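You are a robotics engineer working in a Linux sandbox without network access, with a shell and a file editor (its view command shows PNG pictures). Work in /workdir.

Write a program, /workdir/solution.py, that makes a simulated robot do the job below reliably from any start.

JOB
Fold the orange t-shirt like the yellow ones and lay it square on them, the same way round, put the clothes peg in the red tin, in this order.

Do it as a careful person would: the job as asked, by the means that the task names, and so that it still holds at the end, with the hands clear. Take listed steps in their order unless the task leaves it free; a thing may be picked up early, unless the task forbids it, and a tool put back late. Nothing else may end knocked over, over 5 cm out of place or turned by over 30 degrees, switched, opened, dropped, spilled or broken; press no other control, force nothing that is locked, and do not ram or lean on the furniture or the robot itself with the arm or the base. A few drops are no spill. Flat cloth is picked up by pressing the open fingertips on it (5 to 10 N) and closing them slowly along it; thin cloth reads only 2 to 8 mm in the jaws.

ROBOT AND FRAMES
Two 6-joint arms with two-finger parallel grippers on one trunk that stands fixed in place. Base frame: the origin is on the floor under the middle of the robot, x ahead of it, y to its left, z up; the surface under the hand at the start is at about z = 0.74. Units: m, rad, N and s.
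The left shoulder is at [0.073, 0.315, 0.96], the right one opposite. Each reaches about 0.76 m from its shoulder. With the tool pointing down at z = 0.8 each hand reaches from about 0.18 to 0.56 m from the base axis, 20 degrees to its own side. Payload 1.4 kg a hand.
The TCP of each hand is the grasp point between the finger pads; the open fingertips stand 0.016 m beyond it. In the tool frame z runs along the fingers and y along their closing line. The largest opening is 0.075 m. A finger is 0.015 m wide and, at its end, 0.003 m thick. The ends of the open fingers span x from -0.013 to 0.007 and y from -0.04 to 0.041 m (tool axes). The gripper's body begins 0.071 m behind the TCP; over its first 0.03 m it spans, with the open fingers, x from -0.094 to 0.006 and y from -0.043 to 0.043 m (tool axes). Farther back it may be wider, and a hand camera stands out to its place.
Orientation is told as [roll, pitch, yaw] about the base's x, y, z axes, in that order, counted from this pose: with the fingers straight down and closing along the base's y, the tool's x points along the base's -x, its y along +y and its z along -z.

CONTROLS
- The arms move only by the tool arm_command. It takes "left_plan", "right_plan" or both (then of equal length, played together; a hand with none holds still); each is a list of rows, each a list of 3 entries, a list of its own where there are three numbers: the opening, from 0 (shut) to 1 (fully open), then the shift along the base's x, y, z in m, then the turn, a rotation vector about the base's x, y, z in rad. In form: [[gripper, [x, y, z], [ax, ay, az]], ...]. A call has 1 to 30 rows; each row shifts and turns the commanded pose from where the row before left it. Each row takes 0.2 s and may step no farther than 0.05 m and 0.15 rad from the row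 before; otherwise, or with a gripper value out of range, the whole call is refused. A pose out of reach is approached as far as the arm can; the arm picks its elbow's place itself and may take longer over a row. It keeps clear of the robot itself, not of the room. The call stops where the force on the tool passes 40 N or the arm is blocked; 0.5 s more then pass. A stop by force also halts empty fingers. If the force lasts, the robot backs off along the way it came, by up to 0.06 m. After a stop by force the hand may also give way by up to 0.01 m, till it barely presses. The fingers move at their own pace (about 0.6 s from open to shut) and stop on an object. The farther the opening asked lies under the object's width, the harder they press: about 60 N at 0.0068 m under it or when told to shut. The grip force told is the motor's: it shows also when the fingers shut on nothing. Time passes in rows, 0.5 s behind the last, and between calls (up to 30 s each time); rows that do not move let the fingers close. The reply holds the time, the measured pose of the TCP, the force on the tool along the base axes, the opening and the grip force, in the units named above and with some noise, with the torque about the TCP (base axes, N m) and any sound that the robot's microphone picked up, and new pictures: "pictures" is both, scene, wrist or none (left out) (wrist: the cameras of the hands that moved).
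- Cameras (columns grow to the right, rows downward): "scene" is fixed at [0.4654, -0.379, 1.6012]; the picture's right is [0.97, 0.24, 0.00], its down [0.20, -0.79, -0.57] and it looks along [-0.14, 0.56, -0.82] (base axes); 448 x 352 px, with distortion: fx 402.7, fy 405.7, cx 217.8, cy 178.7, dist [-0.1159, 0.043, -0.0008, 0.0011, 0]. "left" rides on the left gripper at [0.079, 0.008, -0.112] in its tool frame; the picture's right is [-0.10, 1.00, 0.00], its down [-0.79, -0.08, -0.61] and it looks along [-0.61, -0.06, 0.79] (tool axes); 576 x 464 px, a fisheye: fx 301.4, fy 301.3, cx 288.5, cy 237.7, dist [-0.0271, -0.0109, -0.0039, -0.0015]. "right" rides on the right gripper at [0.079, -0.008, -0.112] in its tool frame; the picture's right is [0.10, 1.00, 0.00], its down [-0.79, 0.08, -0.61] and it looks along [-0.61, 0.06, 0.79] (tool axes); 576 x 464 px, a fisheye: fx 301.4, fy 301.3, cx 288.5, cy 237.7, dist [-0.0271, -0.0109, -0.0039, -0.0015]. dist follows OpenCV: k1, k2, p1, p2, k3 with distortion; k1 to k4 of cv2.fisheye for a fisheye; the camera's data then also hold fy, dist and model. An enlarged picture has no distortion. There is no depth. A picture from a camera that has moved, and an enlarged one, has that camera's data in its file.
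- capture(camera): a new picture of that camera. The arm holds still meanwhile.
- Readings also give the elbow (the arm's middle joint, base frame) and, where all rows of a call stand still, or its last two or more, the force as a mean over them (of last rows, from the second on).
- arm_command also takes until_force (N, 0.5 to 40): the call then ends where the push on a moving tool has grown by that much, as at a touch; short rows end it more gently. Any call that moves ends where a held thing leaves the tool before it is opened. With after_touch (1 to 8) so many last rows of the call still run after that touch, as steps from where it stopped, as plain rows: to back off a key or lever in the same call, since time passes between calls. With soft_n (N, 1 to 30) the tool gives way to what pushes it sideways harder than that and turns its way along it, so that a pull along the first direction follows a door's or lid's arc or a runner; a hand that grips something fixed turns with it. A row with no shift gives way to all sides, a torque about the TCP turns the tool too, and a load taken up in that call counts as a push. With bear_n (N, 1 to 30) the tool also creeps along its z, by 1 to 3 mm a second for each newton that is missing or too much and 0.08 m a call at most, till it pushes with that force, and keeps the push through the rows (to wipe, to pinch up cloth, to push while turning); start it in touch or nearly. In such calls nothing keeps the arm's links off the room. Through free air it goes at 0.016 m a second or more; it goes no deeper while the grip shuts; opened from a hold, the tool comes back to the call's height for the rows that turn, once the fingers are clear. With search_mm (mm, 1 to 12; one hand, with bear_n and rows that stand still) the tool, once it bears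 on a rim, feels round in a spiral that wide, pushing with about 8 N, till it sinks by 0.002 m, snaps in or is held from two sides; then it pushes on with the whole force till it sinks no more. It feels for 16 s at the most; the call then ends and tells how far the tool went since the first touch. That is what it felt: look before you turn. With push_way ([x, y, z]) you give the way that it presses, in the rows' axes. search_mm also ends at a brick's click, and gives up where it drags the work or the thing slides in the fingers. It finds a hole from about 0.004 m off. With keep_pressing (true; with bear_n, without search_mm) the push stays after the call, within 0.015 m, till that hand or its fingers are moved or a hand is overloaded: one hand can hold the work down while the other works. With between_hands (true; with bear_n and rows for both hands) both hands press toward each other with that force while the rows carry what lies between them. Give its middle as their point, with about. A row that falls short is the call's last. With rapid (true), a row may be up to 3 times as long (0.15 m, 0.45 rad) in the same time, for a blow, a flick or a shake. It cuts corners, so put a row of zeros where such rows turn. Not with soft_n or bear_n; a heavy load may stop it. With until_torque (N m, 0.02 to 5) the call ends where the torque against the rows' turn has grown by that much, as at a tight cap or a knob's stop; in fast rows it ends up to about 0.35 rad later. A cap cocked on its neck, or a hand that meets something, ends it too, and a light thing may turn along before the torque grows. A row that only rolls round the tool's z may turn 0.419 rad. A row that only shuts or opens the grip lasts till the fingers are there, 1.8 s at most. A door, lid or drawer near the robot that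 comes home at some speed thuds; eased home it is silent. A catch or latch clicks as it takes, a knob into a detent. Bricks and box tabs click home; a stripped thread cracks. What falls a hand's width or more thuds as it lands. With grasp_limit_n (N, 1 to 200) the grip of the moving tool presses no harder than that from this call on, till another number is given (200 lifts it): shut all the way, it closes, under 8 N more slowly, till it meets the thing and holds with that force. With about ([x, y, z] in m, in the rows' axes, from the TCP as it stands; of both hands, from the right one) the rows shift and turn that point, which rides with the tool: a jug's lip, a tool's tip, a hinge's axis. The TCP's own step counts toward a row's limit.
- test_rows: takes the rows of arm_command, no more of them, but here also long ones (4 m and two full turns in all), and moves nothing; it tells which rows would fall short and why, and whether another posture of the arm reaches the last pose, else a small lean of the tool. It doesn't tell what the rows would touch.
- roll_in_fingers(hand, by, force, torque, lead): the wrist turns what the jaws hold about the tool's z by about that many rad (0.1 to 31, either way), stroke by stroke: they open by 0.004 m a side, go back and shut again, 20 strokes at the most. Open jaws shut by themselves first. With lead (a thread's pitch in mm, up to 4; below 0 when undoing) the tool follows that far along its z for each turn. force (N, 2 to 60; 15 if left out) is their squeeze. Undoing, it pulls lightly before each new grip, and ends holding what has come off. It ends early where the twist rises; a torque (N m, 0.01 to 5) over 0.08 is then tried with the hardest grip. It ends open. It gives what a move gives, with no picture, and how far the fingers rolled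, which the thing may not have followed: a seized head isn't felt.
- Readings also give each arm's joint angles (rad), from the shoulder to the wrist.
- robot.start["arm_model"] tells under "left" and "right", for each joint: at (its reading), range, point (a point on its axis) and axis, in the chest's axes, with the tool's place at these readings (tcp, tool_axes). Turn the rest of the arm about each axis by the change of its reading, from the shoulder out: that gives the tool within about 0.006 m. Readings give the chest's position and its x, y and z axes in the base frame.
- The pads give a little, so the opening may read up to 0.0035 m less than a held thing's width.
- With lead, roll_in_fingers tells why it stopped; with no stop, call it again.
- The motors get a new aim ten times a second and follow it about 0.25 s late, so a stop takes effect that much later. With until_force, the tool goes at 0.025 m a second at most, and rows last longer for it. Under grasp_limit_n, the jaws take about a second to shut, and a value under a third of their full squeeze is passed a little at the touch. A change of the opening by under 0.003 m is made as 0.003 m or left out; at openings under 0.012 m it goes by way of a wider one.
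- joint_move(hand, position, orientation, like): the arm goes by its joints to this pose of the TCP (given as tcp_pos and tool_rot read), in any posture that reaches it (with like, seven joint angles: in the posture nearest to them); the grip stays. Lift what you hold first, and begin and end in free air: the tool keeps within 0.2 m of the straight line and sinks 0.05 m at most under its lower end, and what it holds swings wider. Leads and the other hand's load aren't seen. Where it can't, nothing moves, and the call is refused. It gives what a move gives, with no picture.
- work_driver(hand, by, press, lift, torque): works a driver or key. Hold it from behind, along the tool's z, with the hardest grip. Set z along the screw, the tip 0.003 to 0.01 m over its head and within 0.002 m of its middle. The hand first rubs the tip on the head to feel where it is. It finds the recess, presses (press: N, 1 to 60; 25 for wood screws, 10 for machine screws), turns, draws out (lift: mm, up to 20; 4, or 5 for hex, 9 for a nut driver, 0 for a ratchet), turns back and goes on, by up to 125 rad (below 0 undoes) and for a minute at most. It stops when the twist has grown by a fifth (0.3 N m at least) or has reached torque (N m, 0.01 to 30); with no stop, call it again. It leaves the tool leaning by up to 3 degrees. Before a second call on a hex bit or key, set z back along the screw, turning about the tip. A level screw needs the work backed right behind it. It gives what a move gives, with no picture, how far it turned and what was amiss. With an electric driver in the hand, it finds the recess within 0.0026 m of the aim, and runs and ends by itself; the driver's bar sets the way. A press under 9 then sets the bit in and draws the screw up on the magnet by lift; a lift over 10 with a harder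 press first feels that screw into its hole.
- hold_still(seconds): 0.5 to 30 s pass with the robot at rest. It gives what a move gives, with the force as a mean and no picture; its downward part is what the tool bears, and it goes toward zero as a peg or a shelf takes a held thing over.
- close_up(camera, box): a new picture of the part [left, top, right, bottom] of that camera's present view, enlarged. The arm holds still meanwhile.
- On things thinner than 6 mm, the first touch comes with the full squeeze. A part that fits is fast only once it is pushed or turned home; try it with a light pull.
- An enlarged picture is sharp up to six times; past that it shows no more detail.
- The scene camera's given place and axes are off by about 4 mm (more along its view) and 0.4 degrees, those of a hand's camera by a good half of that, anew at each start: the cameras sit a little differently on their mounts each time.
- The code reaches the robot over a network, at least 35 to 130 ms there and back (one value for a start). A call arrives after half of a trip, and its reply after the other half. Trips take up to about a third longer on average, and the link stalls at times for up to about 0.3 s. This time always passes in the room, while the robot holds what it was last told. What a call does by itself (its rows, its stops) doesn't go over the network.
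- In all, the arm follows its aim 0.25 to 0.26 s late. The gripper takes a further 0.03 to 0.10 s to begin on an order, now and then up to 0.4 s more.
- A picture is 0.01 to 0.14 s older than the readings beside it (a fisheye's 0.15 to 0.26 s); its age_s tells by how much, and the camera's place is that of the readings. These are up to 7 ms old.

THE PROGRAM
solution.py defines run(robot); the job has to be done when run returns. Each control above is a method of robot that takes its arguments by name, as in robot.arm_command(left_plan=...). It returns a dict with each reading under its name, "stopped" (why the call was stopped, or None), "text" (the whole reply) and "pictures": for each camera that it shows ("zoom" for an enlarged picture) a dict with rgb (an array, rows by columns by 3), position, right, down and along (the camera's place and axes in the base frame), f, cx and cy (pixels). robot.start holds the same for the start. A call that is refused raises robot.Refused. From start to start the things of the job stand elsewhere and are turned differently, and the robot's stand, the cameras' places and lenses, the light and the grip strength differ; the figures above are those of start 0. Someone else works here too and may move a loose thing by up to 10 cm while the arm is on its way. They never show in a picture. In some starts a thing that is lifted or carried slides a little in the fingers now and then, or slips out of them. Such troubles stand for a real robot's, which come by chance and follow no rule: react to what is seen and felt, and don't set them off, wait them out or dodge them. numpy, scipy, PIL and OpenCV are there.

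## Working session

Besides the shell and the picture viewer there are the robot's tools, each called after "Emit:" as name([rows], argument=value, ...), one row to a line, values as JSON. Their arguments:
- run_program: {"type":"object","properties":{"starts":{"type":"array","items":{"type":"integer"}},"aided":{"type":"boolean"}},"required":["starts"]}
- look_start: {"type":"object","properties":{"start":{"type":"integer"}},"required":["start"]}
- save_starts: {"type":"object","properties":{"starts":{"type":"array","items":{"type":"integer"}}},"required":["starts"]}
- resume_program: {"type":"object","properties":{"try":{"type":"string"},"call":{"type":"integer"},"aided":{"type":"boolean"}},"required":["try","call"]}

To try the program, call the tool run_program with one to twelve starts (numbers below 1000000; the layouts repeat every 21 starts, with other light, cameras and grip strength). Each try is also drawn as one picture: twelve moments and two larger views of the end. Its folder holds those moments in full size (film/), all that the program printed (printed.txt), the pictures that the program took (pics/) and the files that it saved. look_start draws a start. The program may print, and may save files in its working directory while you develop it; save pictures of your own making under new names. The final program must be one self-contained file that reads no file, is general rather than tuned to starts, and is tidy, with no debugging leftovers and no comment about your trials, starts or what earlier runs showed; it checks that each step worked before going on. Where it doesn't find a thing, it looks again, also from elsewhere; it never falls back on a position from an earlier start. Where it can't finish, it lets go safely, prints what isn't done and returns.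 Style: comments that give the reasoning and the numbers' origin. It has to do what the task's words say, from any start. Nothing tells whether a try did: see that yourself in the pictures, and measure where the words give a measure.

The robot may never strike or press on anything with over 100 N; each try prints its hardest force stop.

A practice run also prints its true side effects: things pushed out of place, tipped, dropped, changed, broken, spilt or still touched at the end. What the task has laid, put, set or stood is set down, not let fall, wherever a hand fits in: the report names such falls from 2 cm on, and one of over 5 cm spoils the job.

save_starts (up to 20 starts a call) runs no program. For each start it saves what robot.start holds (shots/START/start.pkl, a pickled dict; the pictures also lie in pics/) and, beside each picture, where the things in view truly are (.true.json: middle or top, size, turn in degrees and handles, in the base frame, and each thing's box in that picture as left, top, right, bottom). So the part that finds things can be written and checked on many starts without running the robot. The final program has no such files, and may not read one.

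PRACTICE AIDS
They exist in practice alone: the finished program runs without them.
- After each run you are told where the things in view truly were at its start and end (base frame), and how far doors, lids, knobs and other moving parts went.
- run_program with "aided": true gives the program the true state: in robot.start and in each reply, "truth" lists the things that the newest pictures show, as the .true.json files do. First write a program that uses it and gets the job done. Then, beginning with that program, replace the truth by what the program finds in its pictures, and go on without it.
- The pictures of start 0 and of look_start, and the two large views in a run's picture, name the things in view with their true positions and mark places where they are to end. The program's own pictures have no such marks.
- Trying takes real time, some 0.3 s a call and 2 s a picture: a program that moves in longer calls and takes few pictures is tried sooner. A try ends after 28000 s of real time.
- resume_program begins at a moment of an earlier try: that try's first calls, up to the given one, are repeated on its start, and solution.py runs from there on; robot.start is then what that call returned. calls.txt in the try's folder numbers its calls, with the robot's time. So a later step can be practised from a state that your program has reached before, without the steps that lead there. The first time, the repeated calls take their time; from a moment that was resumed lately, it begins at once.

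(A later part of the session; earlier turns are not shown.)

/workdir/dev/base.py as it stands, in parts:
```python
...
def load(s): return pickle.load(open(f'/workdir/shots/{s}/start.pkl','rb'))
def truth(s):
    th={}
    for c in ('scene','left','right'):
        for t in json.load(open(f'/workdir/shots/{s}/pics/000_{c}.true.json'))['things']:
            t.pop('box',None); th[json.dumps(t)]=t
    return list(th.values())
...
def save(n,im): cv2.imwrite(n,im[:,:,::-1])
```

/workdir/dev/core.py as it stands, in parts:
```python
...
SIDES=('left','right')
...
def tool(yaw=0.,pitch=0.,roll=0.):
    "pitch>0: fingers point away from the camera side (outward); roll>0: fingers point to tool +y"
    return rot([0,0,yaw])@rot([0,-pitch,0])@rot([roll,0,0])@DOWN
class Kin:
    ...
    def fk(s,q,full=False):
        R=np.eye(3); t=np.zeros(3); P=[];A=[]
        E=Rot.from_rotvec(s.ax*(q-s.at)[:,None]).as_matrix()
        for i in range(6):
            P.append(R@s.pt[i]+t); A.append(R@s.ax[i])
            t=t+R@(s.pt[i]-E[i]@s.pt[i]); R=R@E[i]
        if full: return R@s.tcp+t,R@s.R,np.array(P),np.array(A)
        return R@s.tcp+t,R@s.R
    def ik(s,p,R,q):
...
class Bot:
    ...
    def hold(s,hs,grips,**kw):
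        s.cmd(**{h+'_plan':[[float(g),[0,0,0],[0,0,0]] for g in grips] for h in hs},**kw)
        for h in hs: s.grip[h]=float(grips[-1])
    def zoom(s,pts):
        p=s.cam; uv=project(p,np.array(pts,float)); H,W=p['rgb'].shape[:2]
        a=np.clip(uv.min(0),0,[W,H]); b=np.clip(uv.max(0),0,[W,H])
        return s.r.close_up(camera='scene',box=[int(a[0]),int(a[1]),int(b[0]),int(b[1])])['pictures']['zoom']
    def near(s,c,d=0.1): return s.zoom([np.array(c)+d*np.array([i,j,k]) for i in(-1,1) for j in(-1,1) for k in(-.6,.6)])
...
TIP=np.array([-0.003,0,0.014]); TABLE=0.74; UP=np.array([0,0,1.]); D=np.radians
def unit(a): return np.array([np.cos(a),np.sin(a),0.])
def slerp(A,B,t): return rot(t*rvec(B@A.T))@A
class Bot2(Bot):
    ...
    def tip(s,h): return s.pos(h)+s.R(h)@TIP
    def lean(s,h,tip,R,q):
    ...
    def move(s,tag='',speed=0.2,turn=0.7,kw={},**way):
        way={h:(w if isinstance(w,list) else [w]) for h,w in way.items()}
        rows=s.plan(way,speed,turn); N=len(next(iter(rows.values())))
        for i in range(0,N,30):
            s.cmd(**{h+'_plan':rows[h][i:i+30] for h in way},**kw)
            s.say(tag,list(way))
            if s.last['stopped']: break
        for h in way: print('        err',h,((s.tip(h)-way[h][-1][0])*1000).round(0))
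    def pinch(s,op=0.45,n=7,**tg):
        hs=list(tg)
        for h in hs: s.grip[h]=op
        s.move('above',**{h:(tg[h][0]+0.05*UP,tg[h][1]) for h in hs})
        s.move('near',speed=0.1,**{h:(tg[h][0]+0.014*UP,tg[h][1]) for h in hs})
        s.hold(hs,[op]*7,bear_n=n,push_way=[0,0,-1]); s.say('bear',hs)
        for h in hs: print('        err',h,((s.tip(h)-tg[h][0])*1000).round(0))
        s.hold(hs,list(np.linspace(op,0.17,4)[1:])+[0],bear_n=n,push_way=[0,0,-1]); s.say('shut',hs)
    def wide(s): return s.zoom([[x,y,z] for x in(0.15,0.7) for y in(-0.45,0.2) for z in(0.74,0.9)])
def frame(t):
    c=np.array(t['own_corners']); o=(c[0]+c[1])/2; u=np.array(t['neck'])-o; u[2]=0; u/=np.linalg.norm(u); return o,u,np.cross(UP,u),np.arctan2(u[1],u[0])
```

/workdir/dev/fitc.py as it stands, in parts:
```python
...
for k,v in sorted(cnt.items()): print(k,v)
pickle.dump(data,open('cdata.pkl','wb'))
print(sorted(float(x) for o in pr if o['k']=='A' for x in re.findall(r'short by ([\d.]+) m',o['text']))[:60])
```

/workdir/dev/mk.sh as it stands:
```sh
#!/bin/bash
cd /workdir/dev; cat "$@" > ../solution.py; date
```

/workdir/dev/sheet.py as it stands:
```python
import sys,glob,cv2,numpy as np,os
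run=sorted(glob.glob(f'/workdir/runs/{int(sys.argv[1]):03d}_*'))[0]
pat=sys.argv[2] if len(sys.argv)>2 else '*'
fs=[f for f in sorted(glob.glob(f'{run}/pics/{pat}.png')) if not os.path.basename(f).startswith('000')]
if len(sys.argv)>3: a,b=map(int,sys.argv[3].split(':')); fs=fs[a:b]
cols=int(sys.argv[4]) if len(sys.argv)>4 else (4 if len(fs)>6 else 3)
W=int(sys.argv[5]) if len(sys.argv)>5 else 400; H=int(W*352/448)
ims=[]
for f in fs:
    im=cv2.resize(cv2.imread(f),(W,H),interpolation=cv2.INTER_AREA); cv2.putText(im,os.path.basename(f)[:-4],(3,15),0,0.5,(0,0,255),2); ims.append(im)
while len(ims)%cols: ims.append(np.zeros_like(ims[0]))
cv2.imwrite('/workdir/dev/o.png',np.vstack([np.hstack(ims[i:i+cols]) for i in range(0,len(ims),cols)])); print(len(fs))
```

```bash
cd /workdir/dev; cat > fitc2.py <<'E'
from base import *
from scipy.optimize import least_squares
data=pickle.load(open('cdata.pkl','rb'))
# capsules in tool frame: (a,b,r)
x0=dict(fr=0.008,fx=-0.004,fz=0.010,fbx=-0.02,bx0=-0.01,bx1=-0.075,by=0.03,bz=-0.085,br=0.02,mr=0.035,cx=0.079,cz=-0.118,cr=0.025,sz=-0.15,sr=0.012,wr=0.04,wo=0.0,j4r=0.04,far=0.035,uar=0.04,basr=0.045,px=0.164,pz=0.858,gy=0.5,m=0.005)
N=list(x0); X0=np.array([x0[k] for k in N])
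def caps(c,g,p,h):
    P0,R,P,A=c; T=lambda *v:P0+R@np.array(v); w=g*0.0375; L=[]
    for s in(-1,1):
        L+=[(T(p['fx'],s*w,p['fz']),T(p['fbx'],s*(w+0.01),-0.07),p['fr']+0.002)]
        y=s*(p['by']+p['gy']*w)
        L+=[(T(p['bx0'],y,p['bz']),T(p['bx1'],y,p['bz']),p['br'])]
    for x in (p['bx0'],p['bx1']): L+=[(T(x,-p['by'],p['bz']),T(x,p['by'],p['bz']),p['br'])]
    W=T(-0.044,0,-0.166)
    L+=[(T(-0.044,0,-0.11),W,p['mr'])]
    C=T(p['cx'],0.008*(1 if h=='left' else -1),p['cz'])
    L+=[(C,C+1e-4,p['cr']),(C,T(-0.02,0,p['sz']),p['sr'])]
    L+=[(W,P[4]+A[4]*p['wo']*(1 if h=='left' else -1),p['wr']),(P[3]-0.01*A[3],P[3]+0.01*A[3],p['j4r'])]
    n=len(L)
    L+=[(P[3],P[2],p['far']),(P[2],P[1],p['uar']),(P[0]*[1,1,0]+[0,0,0.87],P[0]*[1,1,0]+[0,0,0.95],p['basr'])]
    t=np.linspace(0,1,7)[:,None]
    pts=np.concatenate([a+(b-a)*t for a,b,r in L]); rs=np.repeat([r for a,b,r in L],7)
    return pts,rs,n*7
def dists(d,p):
    k,g,lab,c,mv=d; ot='left' if mv=='right' else 'right'
    a,ra,n=caps(c[mv],g,p,mv); b,rb,_=caps(c[ot],g,p,ot)
    lo=np.array([-0.1,-0.436,0.794]); hi=np.array([p['px'],0.436,p['pz']])
    e=np.maximum(lo-a[:n],a[:n]-hi); dp=np.linalg.norm(np.maximum(e,0),axis=1)+np.minimum(e.max(1),0)-ra[:n]
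    ds=(np.linalg.norm(a[:n,None]-a[None,-7:],axis=2)-ra[:n,None]-ra[None,-7:]).min(1)
    da=np.linalg.norm(a[:,None]-b[None],axis=2)-ra[:,None]-rb[None]-p['m']
    i,j=np.unravel_index(da.argmin(),da.shape)
    return np.minimum(dp,ds).min(),da.min(),(np.minimum(dp,ds).argmin()//7,i//7,j//7)
def res(x):
    p=dict(zip(N,x)); r=[]
    for d in data:
        db,da,_=dists(d,p); lab=d[2]
        r.append(min(0,db,da) if lab==0 else (db if lab==1 else da))
    w=np.full(len(N),0.1); w[N.index('gy')]=0.003; w[N.index('px')]=w[N.index('pz')]=1
    return np.r_[r,w*(x-X0)]
if __name__=='__main__':
    s=least_squares(res,X0,loss='soft_l1',f_scale=0.004,max_nfev=25,diff_step=None,x_scale=0.01)
    p=dict(zip(N,s.x)); print({k:round(float(v),4) for k,v in p.items()}); pickle.dump(p,open('cpar.pkl','wb'))
    r=s.fun[:len(data)]
    for k in 'ABCD':
        rr=np.array([a for a,d in zip(r,data) if d[0]==k and (d[2] or a)]); print(k,len(rr),np.percentile(rr*1000,[0,5,25,50,75,95,100]).round(1))
    for a,d in zip(r,data):
        if abs(a)>0.012: print(d[0],d[1],d[2],round(a*1000),dists(d,p)[2])
E
time python3 fitc2.py
```

```text
{'fr': 0.0043, 'fx': -0.0027, 'fz': 0.0371, 'fbx': -0.0041, 'bx0': -0.0086, 'bx1': -0.0948, 'by': 0.0496, 'bz': -0.0542, 'br': 0.0076, 'mr': 0.0088, 'cx': 0.0788, 'cz': -0.123, 'cr': 0.0095, 'sz': -0.1398, 'sr': 0.0087, 'wr': 0.038, 'wo': 0.0294, 'j4r': 0.0465, 'far': 0.0294, 'uar': 0.0687, 'basr': 0.0464, 'px': 0.1742, 'pz': 0.8682, 'gy': 0.4372, 'm': -0.0075}
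A 110 [-22.8  -8.4  -3.7  -1.    1.9  14.   20.5]
B 105 [-15.3  -8.6  -2.7   0.1   4.   11.5  19.2]
C 86 [-12.6  -6.3  -2.3  -0.7   0.8   7.3  17.4]
D 49 [-12.  -10.3  -3.    1.9   8.7  16.5  22.3]
D 0.0 2 19 (np.int64(7), np.int64(9), np.int64(3))
B 0.0 1 14 (np.int64(0), np.int64(12), np.int64(12))
B 0.0 1 14 (np.int64(0), np.int64(1), np.int64(12))
A 0.0 1 21 (np.int64(2), np.int64(3), np.int64(12))
D 0.0 2 18 (np.int64(7), np.int64(9), np.int64(3))
B 0.0 1 16 (np.int64(0), np.int64(1), np.int64(12))
D 0.45 0 -12 (np.int64(7), np.int64(10), np.int64(12))
A 0.0 1 -19 (np.int64(0), np.int64(0), np.int64(13))
C 0.0 2 -13 (np.int64(1), np.int64(9), np.int64(9))
D 0.45 2 15 (np.int64(7), np.int64(9), np.int64(3))
A 0.0 1 20 (np.int64(0), np.int64(3), np.int64(12))
A 0.0 1 14 (np.int64(7), np.int64(3), np.int64(12))
B 0.45 1 -15 (np.int64(0), np.int64(12), np.int64(12))
D 0.0 2 12 (np.int64(3), np.int64(9), np.int64(7))
C 0.0 2 17 (np.int64(1), np.int64(9), np.int64(9))
D 0.45 2 13 (np.int64(7), np.int64(9), np.int64(7))
D 0.0 2 14 (np.int64(7), np.int64(9), np.int64(3))
A 0.0 1 20 (np.int64(3), np.int64(9), np.int64(12))
D 0.0 2 14 (np.int64(0), np.int64(9), np.int64(11))
A 0.0 1 15 (np.int64(2), np.int64(3), np.int64(12))
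A 0.0 1 12 (np.int64(2), np.int64(9), np.int64(12))
A 0.0 1 15 (np.int64(0), np.int64(3), np.int64(12))
B 0.0 1 14 (np.int64(0), np.int64(7), np.int64(12))
A 0.0 1 -23 (np.int64(2), np.int64(3), np.int64(12))
C 0.45 2 12 (np.int64(1), np.int64(9), np.int64(9))
A 0.0 1 14 (np.int64(0), np.int64(0), np.int64(13))
A 0.0 1 -14 (np.int64(0), np.int64(3), np.int64(12))
B 0.0 1 19 (np.int64(0), np.int64(12), np.int64(12))
D 0.45 2 22 (np.int64(2), np.int64(9), np.int64(12))
D 0.0 2 13 (np.int64(0), np.int64(9), np.int64(12))
real	1m32.734s
user	1m34.566s
sys	0m0.055s
```

```bash
cd /workdir/dev; cat > cmodel.py <<'E'
import numpy as np,pickle,os
# capsules in the tool frame: a(3), b(3), r, mirrored?, n
C0=[([-0.003,0.003,0.012],[0.0,0.035,-0.07],0.012,1,5),([-0.005,0.003,0.012],[-0.06,0.03,-0.07],0.012,1,5),
    ([-0.003,0.038,-0.08],[-0.085,0.038,-0.08],0.018,1,4),([-0.085,0.0,-0.085],[-0.005,0.0,-0.085],0.018,0,3),
    ([-0.044,0,-0.11],[-0.044,0,-0.166],0.04,0,3),([0.079,0,-0.12],[0.075,0,-0.125],0.025,0,2),([0.07,0,-0.125],[-0.01,0,-0.15],0.015,0,4)]
X0=np.r_[np.concatenate([np.r_[a,b,r] for a,b,r,_,_ in C0]),[0.045,0.03,0.045,0.04,0.045,0.05,0.0,0.0,0.0,0.02]]
def spheres(x,h,p,R,P,A,g):
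    loc=[];rad=[];op=[]
    for i,(_,_,_,mir,n) in enumerate(C0):
        a,b,r=x[7*i:7*i+3],x[7*i+3:7*i+6],x[7*i+6]; pts=a+(b-a)*np.linspace(0,1,n)[:,None]
        for s in ((1,-1) if mir else (1,)):
            loc.append(pts*[1,s,1]); rad+=[r]*n; op+=[s*mir*(0.0375 if i<2 else x[-1])]*n
    loc=np.concatenate(loc)[None]+g[:,None,None]*np.array(op)[None,:,None]*[0,1,0]
    S=[p[:,None]+np.einsum('nij,nsj->nsi',R,loc)]
    wr,wo,j4r,far,uar,basr,m,fo,uo,_=x[-10:]
    W=p+R@np.array([-0.044,0,-0.166]); sg=1 if h=='left' else -1
    def seg(a,b,n,r): S.append(a[:,None]+(b-a)[:,None]*np.linspace(0,1,n)[None,:,None]); rad.extend([r]*n)
    seg(W,P[:,4]+A[:,4]*wo*sg,3,wr); seg((P[:,3]+P[:,4])/2,P[:,3],2,j4r); nh=len(rad)
    def off(a,b,o): d=np.cross(b-a,A[:,2]); return o*d/np.linalg.norm(d,axis=1)[:,None]
    o=off(P[:,2],P[:,3],fo); seg(P[:,3]+o,P[:,2]+o,8,far); o=off(P[:,1],P[:,2],uo); seg(P[:,2]+o,P[:,1]+o,8,uar)
    B=P[:,0]*[1,1,0]; seg(B+[0,0,0.87],B+[0,0,0.96],3,basr)
    return np.concatenate(S,1),np.array(rad),nh
def boxd(a,lo,hi):
    e=np.maximum(np.array(lo)-a,a-np.array(hi)); return np.linalg.norm(np.maximum(e,0),axis=-1)+np.minimum(e.max(-1),0)
def dists(x,cf,g):
    out={};S={}
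    for h in cf:
        a,r,n=S[h]=spheres(x,h,*cf[h],g)
        dp=(boxd(a[:,:n],[-0.1,-0.436,0.794],[0.164,0.436,0.858])-r[:n]).min(1)
        ds=(np.linalg.norm(a[:,:n-2,None]-a[:,None,-5:],axis=3)-r[:n-2,None]-r[None,-5:]).min((1,2))
        out[h]=np.minimum(dp,ds)
    if len(cf)==2:
        a,r,_=S['left']; b=S['right'][0]
        d2=(a*a).sum(2)[:,:,None]+(b*b).sum(2)[:,None]-2*a@b.transpose(0,2,1)
        out['arms']=(np.sqrt(np.maximum(d2,0))-r[:,None]-r[None]).min((1,2))-x[-4]
    return out,S
if __name__=='__main__':
    from scipy.optimize import least_squares
    data=pickle.load(open('cdata.pkl','rb'))
    cf={h:[np.array([d[3][h][i] for d in data]) for i in range(4)] for h in('left','right')}
    g=np.array([d[1] for d in data]); lab=np.array([d[2] for d in data]); isl=np.array([d[4]=='left' for d in data])
    def res(x):
        o,_=dists(x,cf,g); db=np.where(isl,o['left'],o['right']); da=o['arms']
        return np.r_[np.where(lab==0,np.minimum(0,np.minimum(da,db)),np.where(lab==1,db,da)),0.15*(x-X0)]
    x=X0
    for fs in (0.02,0.004):
        s=least_squares(res,x,loss='soft_l1',f_scale=fs,max_nfev=30,x_scale=0.01); x=s.x
    print(x[:-10].reshape(-1,7).round(3),x[-10:].round(3)); np.save('cpar.npy',x)
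    r=s.fun[:len(data)]
    for k in 'ABCD':
        rr=np.array([a for a,d in zip(r,data) if d[0]==k and (d[2] or a)]); print(k,len(rr),np.percentile(rr*1000,[0,5,25,50,75,95,100]).round(1))
E
time python3 cmodel.py
```

```text
[[ 0.01   0.038  0.017  0.012  0.046 -0.064 -0.003]
 [ 0.005  0.009 -0.011 -0.056  0.048 -0.045  0.002]
 [ 0.001  0.062 -0.052 -0.106  0.054 -0.041  0.005]
 [-0.135 -0.037 -0.138 -0.012  0.009 -0.076 -0.   ]
 [-0.043  0.003 -0.13  -0.07   0.009 -0.148  0.015]
 [ 0.097 -0.001 -0.119  0.079  0.003 -0.128  0.006]
 [ 0.09  -0.026 -0.106  0.015  0.05  -0.153  0.001]] [ 0.019  0.054  0.034  0.031  0.076  0.064  0.003  0.035  0.035 -0.001]
A 110 [-10.3  -6.   -2.   -0.2   1.1   4.2  16. ]
B 106 [-13.   -7.9  -1.7   0.8   2.2   6.2   9.5]
C 76 [-9.7 -4.4 -1.9 -0.2  1.5  8.5 18.5]
D 51 [-11.7  -6.2  -2.2  -0.5   3.1   8.7  18.4]
real	1m11.230s
user	1m9.452s
sys	0m6.485s
```

```bash
cd /workdir/dev; cat > fake.py <<'E'
from base import *
import core, cmodel
from core import *
CP=np.load('/workdir/dev/cpar.npy')
def mk(s):
    class R: start=load(s)
    return Bot2(R)
def conf(b,h,tip,R,lean=True):
    k=b.kin[h]; q=np.array([0,0.5,1.4,1.2,1.57,0]); p0,R0=k.fk(q)
    for t in (0.33,0.66): q,e=k.ik(p0+(tip-p0)*t,slerp(R0,R,t),q)
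    if lean: R,q,e=b.lean(h,tip,R,q)
    else: q,e=k.ik(tip-R@TIP,R,q); e=e if e>5e-4 else 0
    return k.fk(q,True),q,e
def clear(**c):
    o,S=cmodel.dists(CP,{h:[np.array(a)[None] for a in c[h]] for h in c},np.zeros(1)); return {k:round(float(v[0]),3) for k,v in o.items()}
def tilt(R): return round(float(np.degrees(np.arccos(-R[2,2]))))
E
cat > d1.py <<'E'
from fake import *
b=mk(4)
for s in range(21):
    t=truth(s); o,u,v,a=frame(t[0]); Ph=o+0.02*u+0.0945*v; Ps=o+0.415*u+0.0945*v; B=np.array([0.06,-0.3,0.742])
    d=0
    while np.linalg.norm(Ps-d*u-B)>0.62 and (Ph-d*u)[0]>0.2: d+=0.005
    cl,_,e0=conf(b,'left',Ph,tool(a,-0.3 if Ph[0]<0.29 else 0),False); c0=clear(left=cl)
    Ph=Ph-d*u; Ps=Ps-d*u; az=np.arctan2(*(Ps-B)[1::-1])
    cr,q,e=conf(b,'right',Ps,tool((a+az)/2,0.2))
    out=[]
    for roll in (-0.5,-0.9):
      for dy in np.arange(0,0.3,0.01):
        cl,_,e1=conf(b,'left',Ph+[0,dy,0.03],tool(a-0.3,-0.3,roll),False); c=clear(left=cl,right=cr)
        if c['arms']>0.02: break
      out.append((round(dy,2).item(),c['left'],round(float(e1),3)))
    print(s,'a',round(np.degrees(a)),'Ph',Ph[:2].round(3),'pinch',c0,round(float(e0),3),'pull',round(d,3),'dist',np.linalg.norm(Ps-B).round(3),'tilt',tilt(cr[1]),e,out)
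E
python3 d1.py
```

```text
0 a 6 Ph [ 0.199 -0.013] pinch {'left': 0.034} 0.0 pull 0.04 dist 0.625 tilt 30 0 [(0.0, 0.024, 0.0), (0.0, 0.015, 0.0)]
1 a -7 Ph [0.225 0.017] pinch {'left': 0.034} 0.0 pull 0.075 dist 0.618 tilt 28 0 [(0.0, 0.042, 0.0), (0.0, 0.04, 0.0)]
2 a 16 Ph [ 0.196 -0.066] pinch {'left': 0.025} 0.0 pull 0.015 dist 0.62 tilt 29 0 [(0.0, 0.027, 0.0), (0.0, 0.014, 0.0)]
3 a 1 Ph [ 0.197 -0.096] pinch {'left': 0.025} 0.0 pull 0 dist 0.572 tilt 18 0 [(0.0, 0.019, 0.0), (0.0, 0.018, 0.0)]
4 a 10 Ph [ 0.203 -0.054] pinch {'left': 0.057} 0.0 pull 0.065 dist 0.619 tilt 28 0 [(0.0, 0.03, 0.0), (0.0, 0.014, 0.0)]
5 a 12 Ph [ 0.219 -0.158] pinch {'left': 0.026} 0.0 pull 0 dist 0.589 tilt 22 0 [(0.02, 0.047, 0.0), (0.0, 0.018, 0.0)]
6 a 4 Ph [ 0.233 -0.095] pinch {'left': 0.03} 0.0 pull 0 dist 0.612 tilt 26 0 [(0.0, 0.055, 0.0), (0.0, 0.028, 0.0)]
7 a -2 Ph [ 0.237 -0.055] pinch {'left': 0.041} 0.0 pull 0.015 dist 0.617 tilt 28 0 [(0.0, 0.057, 0.0), (0.0, 0.041, 0.0)]
8 a 3 Ph [ 0.222 -0.058] pinch {'left': 0.035} 0.0 pull 0.02 dist 0.616 tilt 27 0 [(0.0, 0.045, 0.0), (0.0, 0.022, 0.0)]
9 a 3 Ph [ 0.212 -0.088] pinch {'left': 0.025} 0.0 pull 0 dist 0.594 tilt 23 0 [(0.0, 0.035, 0.0), (0.0, 0.018, 0.0)]
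10 a 6 Ph [ 0.21  -0.135] pinch {'left': 0.025} 0.0 pull 0 dist 0.581 tilt 20 0 [(0.0, 0.035, 0.0), (0.0, 0.018, 0.0)]
11 a 24 Ph [ 0.244 -0.17 ] pinch {'left': 0.064} 0.0 pull 0.03 dist 0.617 tilt 28 0 [(0.03, 0.051, 0.0), (0.0, 0.018, 0.0)]
12 a -1 Ph [ 0.212 -0.125] pinch {'left': 0.025} 0.0 pull 0 dist 0.574 tilt 18 0 [(0.0, 0.033, 0.0), (0.0, 0.021, 0.0)]
13 a -6 Ph [ 0.231 -0.012] pinch {'left': 0.093} 0.0 pull 0.13 dist 0.617 tilt 28 0 [(0.0, 0.049, 0.0), (0.0, 0.042, 0.0)]
14 a 10 Ph [ 0.215 -0.077] pinch {'left': 0.025} 0.0 pull 0 dist 0.617 tilt 28 0 [(0.0, 0.042, 0.0), (0.0, 0.018, 0.0)]
15 a -4 Ph [ 0.222 -0.006] pinch {'left': 0.025} 0.0 pull 0 dist 0.618 tilt 28 0 [(0.0, 0.041, 0.0), (0.0, 0.031, 0.0)]
16 a 13 Ph [ 0.2   -0.049] pinch {'left': 0.03} 0.0 pull 0.03 dist 0.625 tilt 30 0 [(0.0, 0.028, 0.0), (0.0, 0.014, 0.0)]
17 a 3 Ph [ 0.235 -0.081] pinch {'left': 0.071} 0.0 pull 0.05 dist 0.618 tilt 28 0 [(0.0, 0.056, 0.0), (0.0, 0.031, 0.0)]
18 a -4 Ph [0.206 0.02 ] pinch {'left': 0.025} 0.0 pull 0.005 dist 0.616 tilt 27 0 [(0.0, 0.026, 0.0), (0.0, 0.021, 0.0)]
19 a 24 Ph [ 0.23 -0.15] pinch {'left': 0.075} 0.0 pull 0.06 dist 0.615 tilt 28 0 [(0.03, 0.05, 0.0), (0.0, 0.014, 0.0)]
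20 a 12 Ph [ 0.199 -0.017] pinch {'left': 0.025} 0.0 pull 0.015 dist 0.638 tilt 33 0 [(0.0, 0.027, 0.0), (0.0, 0.015, 0.0)]
```

```bash
cd /workdir/dev; cat > e2.py <<'E'
def run(robot):
    b=Bot2(robot)
    o,u,v,a=frame(robot.start['truth'][0])
    Ph=o+0.02*u+0.0945*v; Ps=o+0.415*u+0.0945*v; B=np.array([0.06,-0.3,0.742])
    d=0
    while np.linalg.norm(Ps-d*u-B)>0.62 and (Ph-d*u)[0]>0.2: d+=0.005
    b.grip['left']=0.4; b.grip['right']=0.4
    b.move('clear',speed=0.24,left=[(np.array([0.3,0.25,0.95]),tool(0)),(Ph+0.1*UP,tool(a,-0.3))],right=[(np.array([0.38,-0.2,0.93]),tool(0,0.3)),(np.array([0.52,-0.28,0.87]),tool(0,0.6))])
    b.pinch(op=0.4,left=(Ph,tool(a,-0.3)))
    T=Ph-d*u+0.03*UP
    b.move('pull',speed=0.1,left=[(Ph+0.02*UP,tool(a,-0.3)),(T,tool(a-0.3,-0.3,-0.6))])
    b.wide()
    t=robot.capture(camera='scene')['truth'][0]; print(t)
    c=np.array(t['own_corners']); v2=c[3]-c[2]; v2[2]=0; v2/=np.linalg.norm(v2); u2=np.cross(v2,UP); a2=np.arctan2(u2[1],u2[0])
    Ps=np.array(t['neck'])-0.019*u2+0.0945*v2; az=np.arctan2(*(Ps-B)[1::-1])
    b.pinch(op=0.4,right=(Ps,tool((a2+az)/2,D(35))))
    b.near(Ps,0.07)
    L=0.39; at=D(-50); ut=unit(at); vt=np.cross(UP,ut); H=np.array([0.35,0.08,TABLE])
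    def line(P,ang,pl=0.,pr=0.,rl=0.): return (P,tool(ang,pl,rl)),(P+L*unit(ang),tool(ang,pr))
    def both(tag,ls,**k): b.move(tag,left=[l[0] for l in ls],right=[l[1] for l in ls],**k)
    P0=b.tip('left'); d=b.tip('right')-P0; a0=np.arctan2(d[1],d[0]); print('L0',np.linalg.norm(d)); P0[2]=TABLE
    S=H+0.0*vt+0.37*UP
    both('lift',[line(P0+0.09*UP+[0,0.02,0],a0-0.08,-0.2,D(35),-0.6)]+[line(P0+(S-P0)*[k*k,k,0]+(0.1+0.27*min(1,k*1.6))*UP,a0+(at-a0)*k,0.3*k,D(35)*(1-k),-0.6*(1-k)) for k in (0.25,0.5,0.75,1)],speed=0.15)
    b.zoom([[x,y,z] for x in(0.25,0.6) for y in(-0.4,0.1) for z in(0.74,1.15)]); robot.capture(camera='left')
    both('leg1',[line(H-0.19*vt+0.185*UP,at,0.2)],speed=0.1)
    b.wide()
    both('leg2',[line(H-0.09*vt+0.095*UP,at,0.1)],speed=0.1)
    b.wide()
    both('leg2',[line(H-0.005*vt+0.012*UP,at,0.)],speed=0.1)
    b.wide()
    b.hold(SIDES,[0.4,0.4])
    b.move('up',left=[(b.tip('left')+0.08*UP,tool(at)),(np.array([0.33,0.2,0.92]),tool(-0.5))],right=[(b.tip('right')+0.08*UP,tool(at)),(np.array([0.33,-0.42,0.95]),tool(-0.5))])
    b.wide(); print(robot.capture(camera='scene')['truth'][0])
E
./mk.sh core.py e2.py
cat > log.sh <<'E'
#!/bin/bash
f=$(ls -d /workdir/runs/$(printf %03d $1)_*)/printed.txt
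sed -e 's/hand out of reach, approached as far as the arm can: row [0-9]* //' -e 's/ F=\[[^]]*, \([-0-9.]*\)\]/ Fz=\1/' -e 's/, /,/g' -e 's/  */ /g' $f | cut -c1-${2:-230}
E
chmod +x log.sh
```

```text
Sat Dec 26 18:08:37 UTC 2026
```

Emit:
run_program(starts=[4], aided=true)

```text
start 4: the program ran to its end; ended at 50 s after 26 calls; force stops 0; side effects: none; picture: runs/007_start4/film.png
truly, at the start (base frame, m): orange t-shirt middle [0.492, -0.098, 0.742], its own corners (two of the hem, then the upper outer ends) [[0.234, 0.025, 0.742], [0.294, -0.303, 0.742], [0.65, -0.326, 0.743], [0.56, 0.171, 0.743]], the middle of its top edge [0.692, -0.062, 0.742], 100% lying open; clothes peg middle [0.515, 0.396, 0.747], turned -73.0 degrees; peg tin top [0.668, 0.339, 0.744], turned -112.0 degrees; folded yellow t-shirt middle [0.336, 0.309, 0.771], turned -88.0 degrees; folded yellow t-shirt middle [0.347, 0.302, 0.75], turned -90.0 degrees
truly, at the end (base frame, m): orange t-shirt middle [0.422, -0.13, 0.747], its own corners (two of the hem, then the upper outer ends) [[0.3, 0.061, 0.742], [0.248, 0.022, 0.741], [0.502, -0.163, 0.741], [0.452, -0.259, 0.746]], the middle of its top edge [0.548, -0.284, 0.742], 52% lying open; clothes peg middle [0.515, 0.396, 0.747], turned -73.0 degrees; peg tin top [0.668, 0.339, 0.744], turned -112.0 degrees; folded yellow t-shirt middle [0.336, 0.309, 0.771], turned -88.0 degrees; folded yellow t-shirt middle [0.347, 0.302, 0.75], turned -90.0 degrees; porch post middle [0.37, -0.475, 0.764], turned -90.0 degrees; porch post middle [0.29, -0.475, 0.764], turned -90.0 degrees; gable with a hole middle [0.295, -0.535, 0.777], turned 0.0 degrees; chimney middle [0.47, -0.475, 0.759], turned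 -90.0 degrees; plain gable middle [0.475, -0.535, 0.777], turned 0.0 degrees; long plain log middle [0.295, -0.595, 0.75], turned 0.0 degrees; long green log middle [0.475, -0.595, 0.75], turned 0.0 degrees; long green log middle [0.295, -0.645, 0.75], turned 0.0 degrees; long plain log middle [0.475, -0.645, 0.75], turned 0.0 degrees; long plain log middle [0.295, -0.695, 0.75], turned 0.0 degrees; long plain log middle [0.475, -0.695, 0.75], turned 0.0 degrees
.743]], 'lies_open': 1.0, 'neck': [0.618, -0.031, 0.742]}
  18.3 above      r p=[0.5761, 0.0571, 0.8072] r=[0.035, -0.663, 0.436] F=[-5.2, -3.2, -0.6] w=0.03 g=0.0 
        err right [10.  6.  6.]
  19.5 near       r p=[0.565, 0.0471, 0.7641] r=[-0.007, -0.581, 0.431] F=[-6.3, -4.8, 0.1] w=0.03 g=0.1 
        err right [-2. -5. -2.]
  21.5 bear       r p=[0.5657, 0.0478, 0.7574] r=[-0.009, -0.585, 0.428] F=[-6.7, -5.0, 4.6] w=0.03 g=0.2 
        err right [-1. -4.  5.]
  32.8 shut       r p=[0.574, 0.0555, 0.756] r=[-0.002, -0.632, 0.422] F=[-6.9, -3.4, 8.8] w=0.004 g=10.7 
L0 0.3984680502220506
  37.6 lift       l p=[0.3402, 0.0819, 1.1117] r=[0.033, -0.506, -0.88] F=[-1.0, 1.0, -3.4] w=0.0037 g=11.1 
  37.6 lift       r p=[0.5846, -0.2264, 1.0631] r=[0.599, -0.323, -0.928] F=[5.2, 1.3, 2.8] w=0.0035 g=9.6 
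        err left [-3. -5. -9.]
        err right [ -6.  -8. -57.]
  41.0 leg1       l p=[0.2073, -0.029, 0.9492] r=[0.018, -0.206, -0.925] F=[0.7, -0.3, 1.3] w=0.0037 g=11.2 
  41.0 leg1       r p=[0.4531, -0.3325, 0.9629] r=[0.066, -0.012, -0.908] F=[-0.2, 0.5, 1.2] w=0.0035 g=9.2 
        err left [ 7.  9. 11.]
        err right [ 1.  6. 24.]
  43.2 leg2       l p=[0.278, 0.0241, 0.8482] r=[0.035, -0.098, -0.848] F=[-0.2, 0.7, 1.3] w=0.0037 g=10.7 
  43.2 leg2       r p=[0.5149, -0.279, 0.8427] r=[-0.04, 0.039, -0.859] F=[-8.0, 0.6, -1.2] w=0.0035 g=9.0 
        err left [ 0. -1. -0.]
        err right [-16.  -5.  -6.]
  45.3 leg2       l p=[0.3451, 0.0798, 0.7652] r=[0.0, -0.007, -0.866] F=[-3.4, 0.9, 1.5] w=0.004 g=11.6 
  45.3 leg2       r p=[0.593, -0.2265, 0.7822] r=[0.105, -0.072, -0.873] F=[-3.2, 0.2, 0.5] w=0.0035 g=8.7  right hand out of reach, approached as far as the arm can: row 7 (row 7: the arm can't take that pose from this posture; short by 0.018 m and 0.017 rad)
        err left [ 1.  1. -1.]
        err right [-0. -7. 17.]
  49.5 up         l p=[0.3344, 0.2002, 0.9215] r=[0.0, 0.009, -0.529] F=[2.9, -2.1, 0.2] w=0.03 g=0.0 
  49.5 up         r p=[0.3425, -0.4267, 0.9722] r=[0.006, -0.054, -0.529] F=[2.7, -0.6, 0.1] w=0.0305 g=0.1 
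        err left [  7.  -1. -13.]
        err right [16. -9.  8.]
{'name': 'orange t-shirt', 'centre': [0.422, -0.13, 0.747], 'corners': [[0.344, 0.097, 0.754], [0.203, -0.016, 0.744], [0.485, -0.333, 0.745], [0.61, -0.222, 0.749]], 'top_z': 0.764, 'own_corners': [[0.3, 0.061, 0.742], [0.248, 0.022, 0.741], [0.502, -0.163, 0.741], [0.452, -0.259, 0.746]], 'lies_open': 0.52, 'neck': [0.548, -0.284, 0.742]}
```

```bash
cd /workdir; dev/log.sh 7 | head -14; python3 dev/sheet.py 7
```

```text
 3.3 clear l p=[0.2675,-0.0371,0.8563] r=[-0.007,0.274,0.148] Fz=-0.3 w=0.0305 g=0.1 
 3.3 clear r p=[0.5002,-0.2801,0.8831] r=[-0.014,-0.58,-0.008] Fz=0.5 w=0.03 g=0.1 
 err left [-0. 5. 0.]
 err right [-10. -0. 3.]
 4.3 above l p=[0.2693,-0.0444,0.8159] r=[0.009,0.305,0.189] Fz=1.2 w=0.0305 g=0.1 
 err left [ 1. -2. 10.]
 5.4 near l p=[0.2708,-0.0465,0.7703] r=[0.002,0.304,0.188] Fz=1.5 w=0.0305 g=0.0 
 err left [ 3. -4. 0.]
 7.4 bear l p=[0.2722,-0.049,0.7622] r=[-0.016,0.307,0.187] Fz=6.0 w=0.0302 g=0.1 
 err left [ 4. -7. 6.]
 14.0 shut l p=[0.2715,-0.0531,0.7616] r=[-0.036,0.321,0.185] Fz=8.5 w=0.0043 g=13.3 
 15.8 pull l p=[0.2031,-0.0414,0.7644] r=[-0.536,0.358,-0.075] Fz=7.1 w=0.0043 g=12.3 left (row 6: the arm would meet the robot's body; short by 0.003 m and 0.035 rad)
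 err left [ -2. 6. -20.]
{'name': 'orange t-shirt','centre': [0.421,-0.079,0.743],'corners': [[0.466,0.189,0.743],[0.161,-0.004,0.743],[0.231,-0.285,0.742],[0.59,-0.297,0.742]],'top_z': 0.761,'own_corners': [[0.161,-0.004,0.743],[0.231,-0.285,0.742],[0.59
10
```

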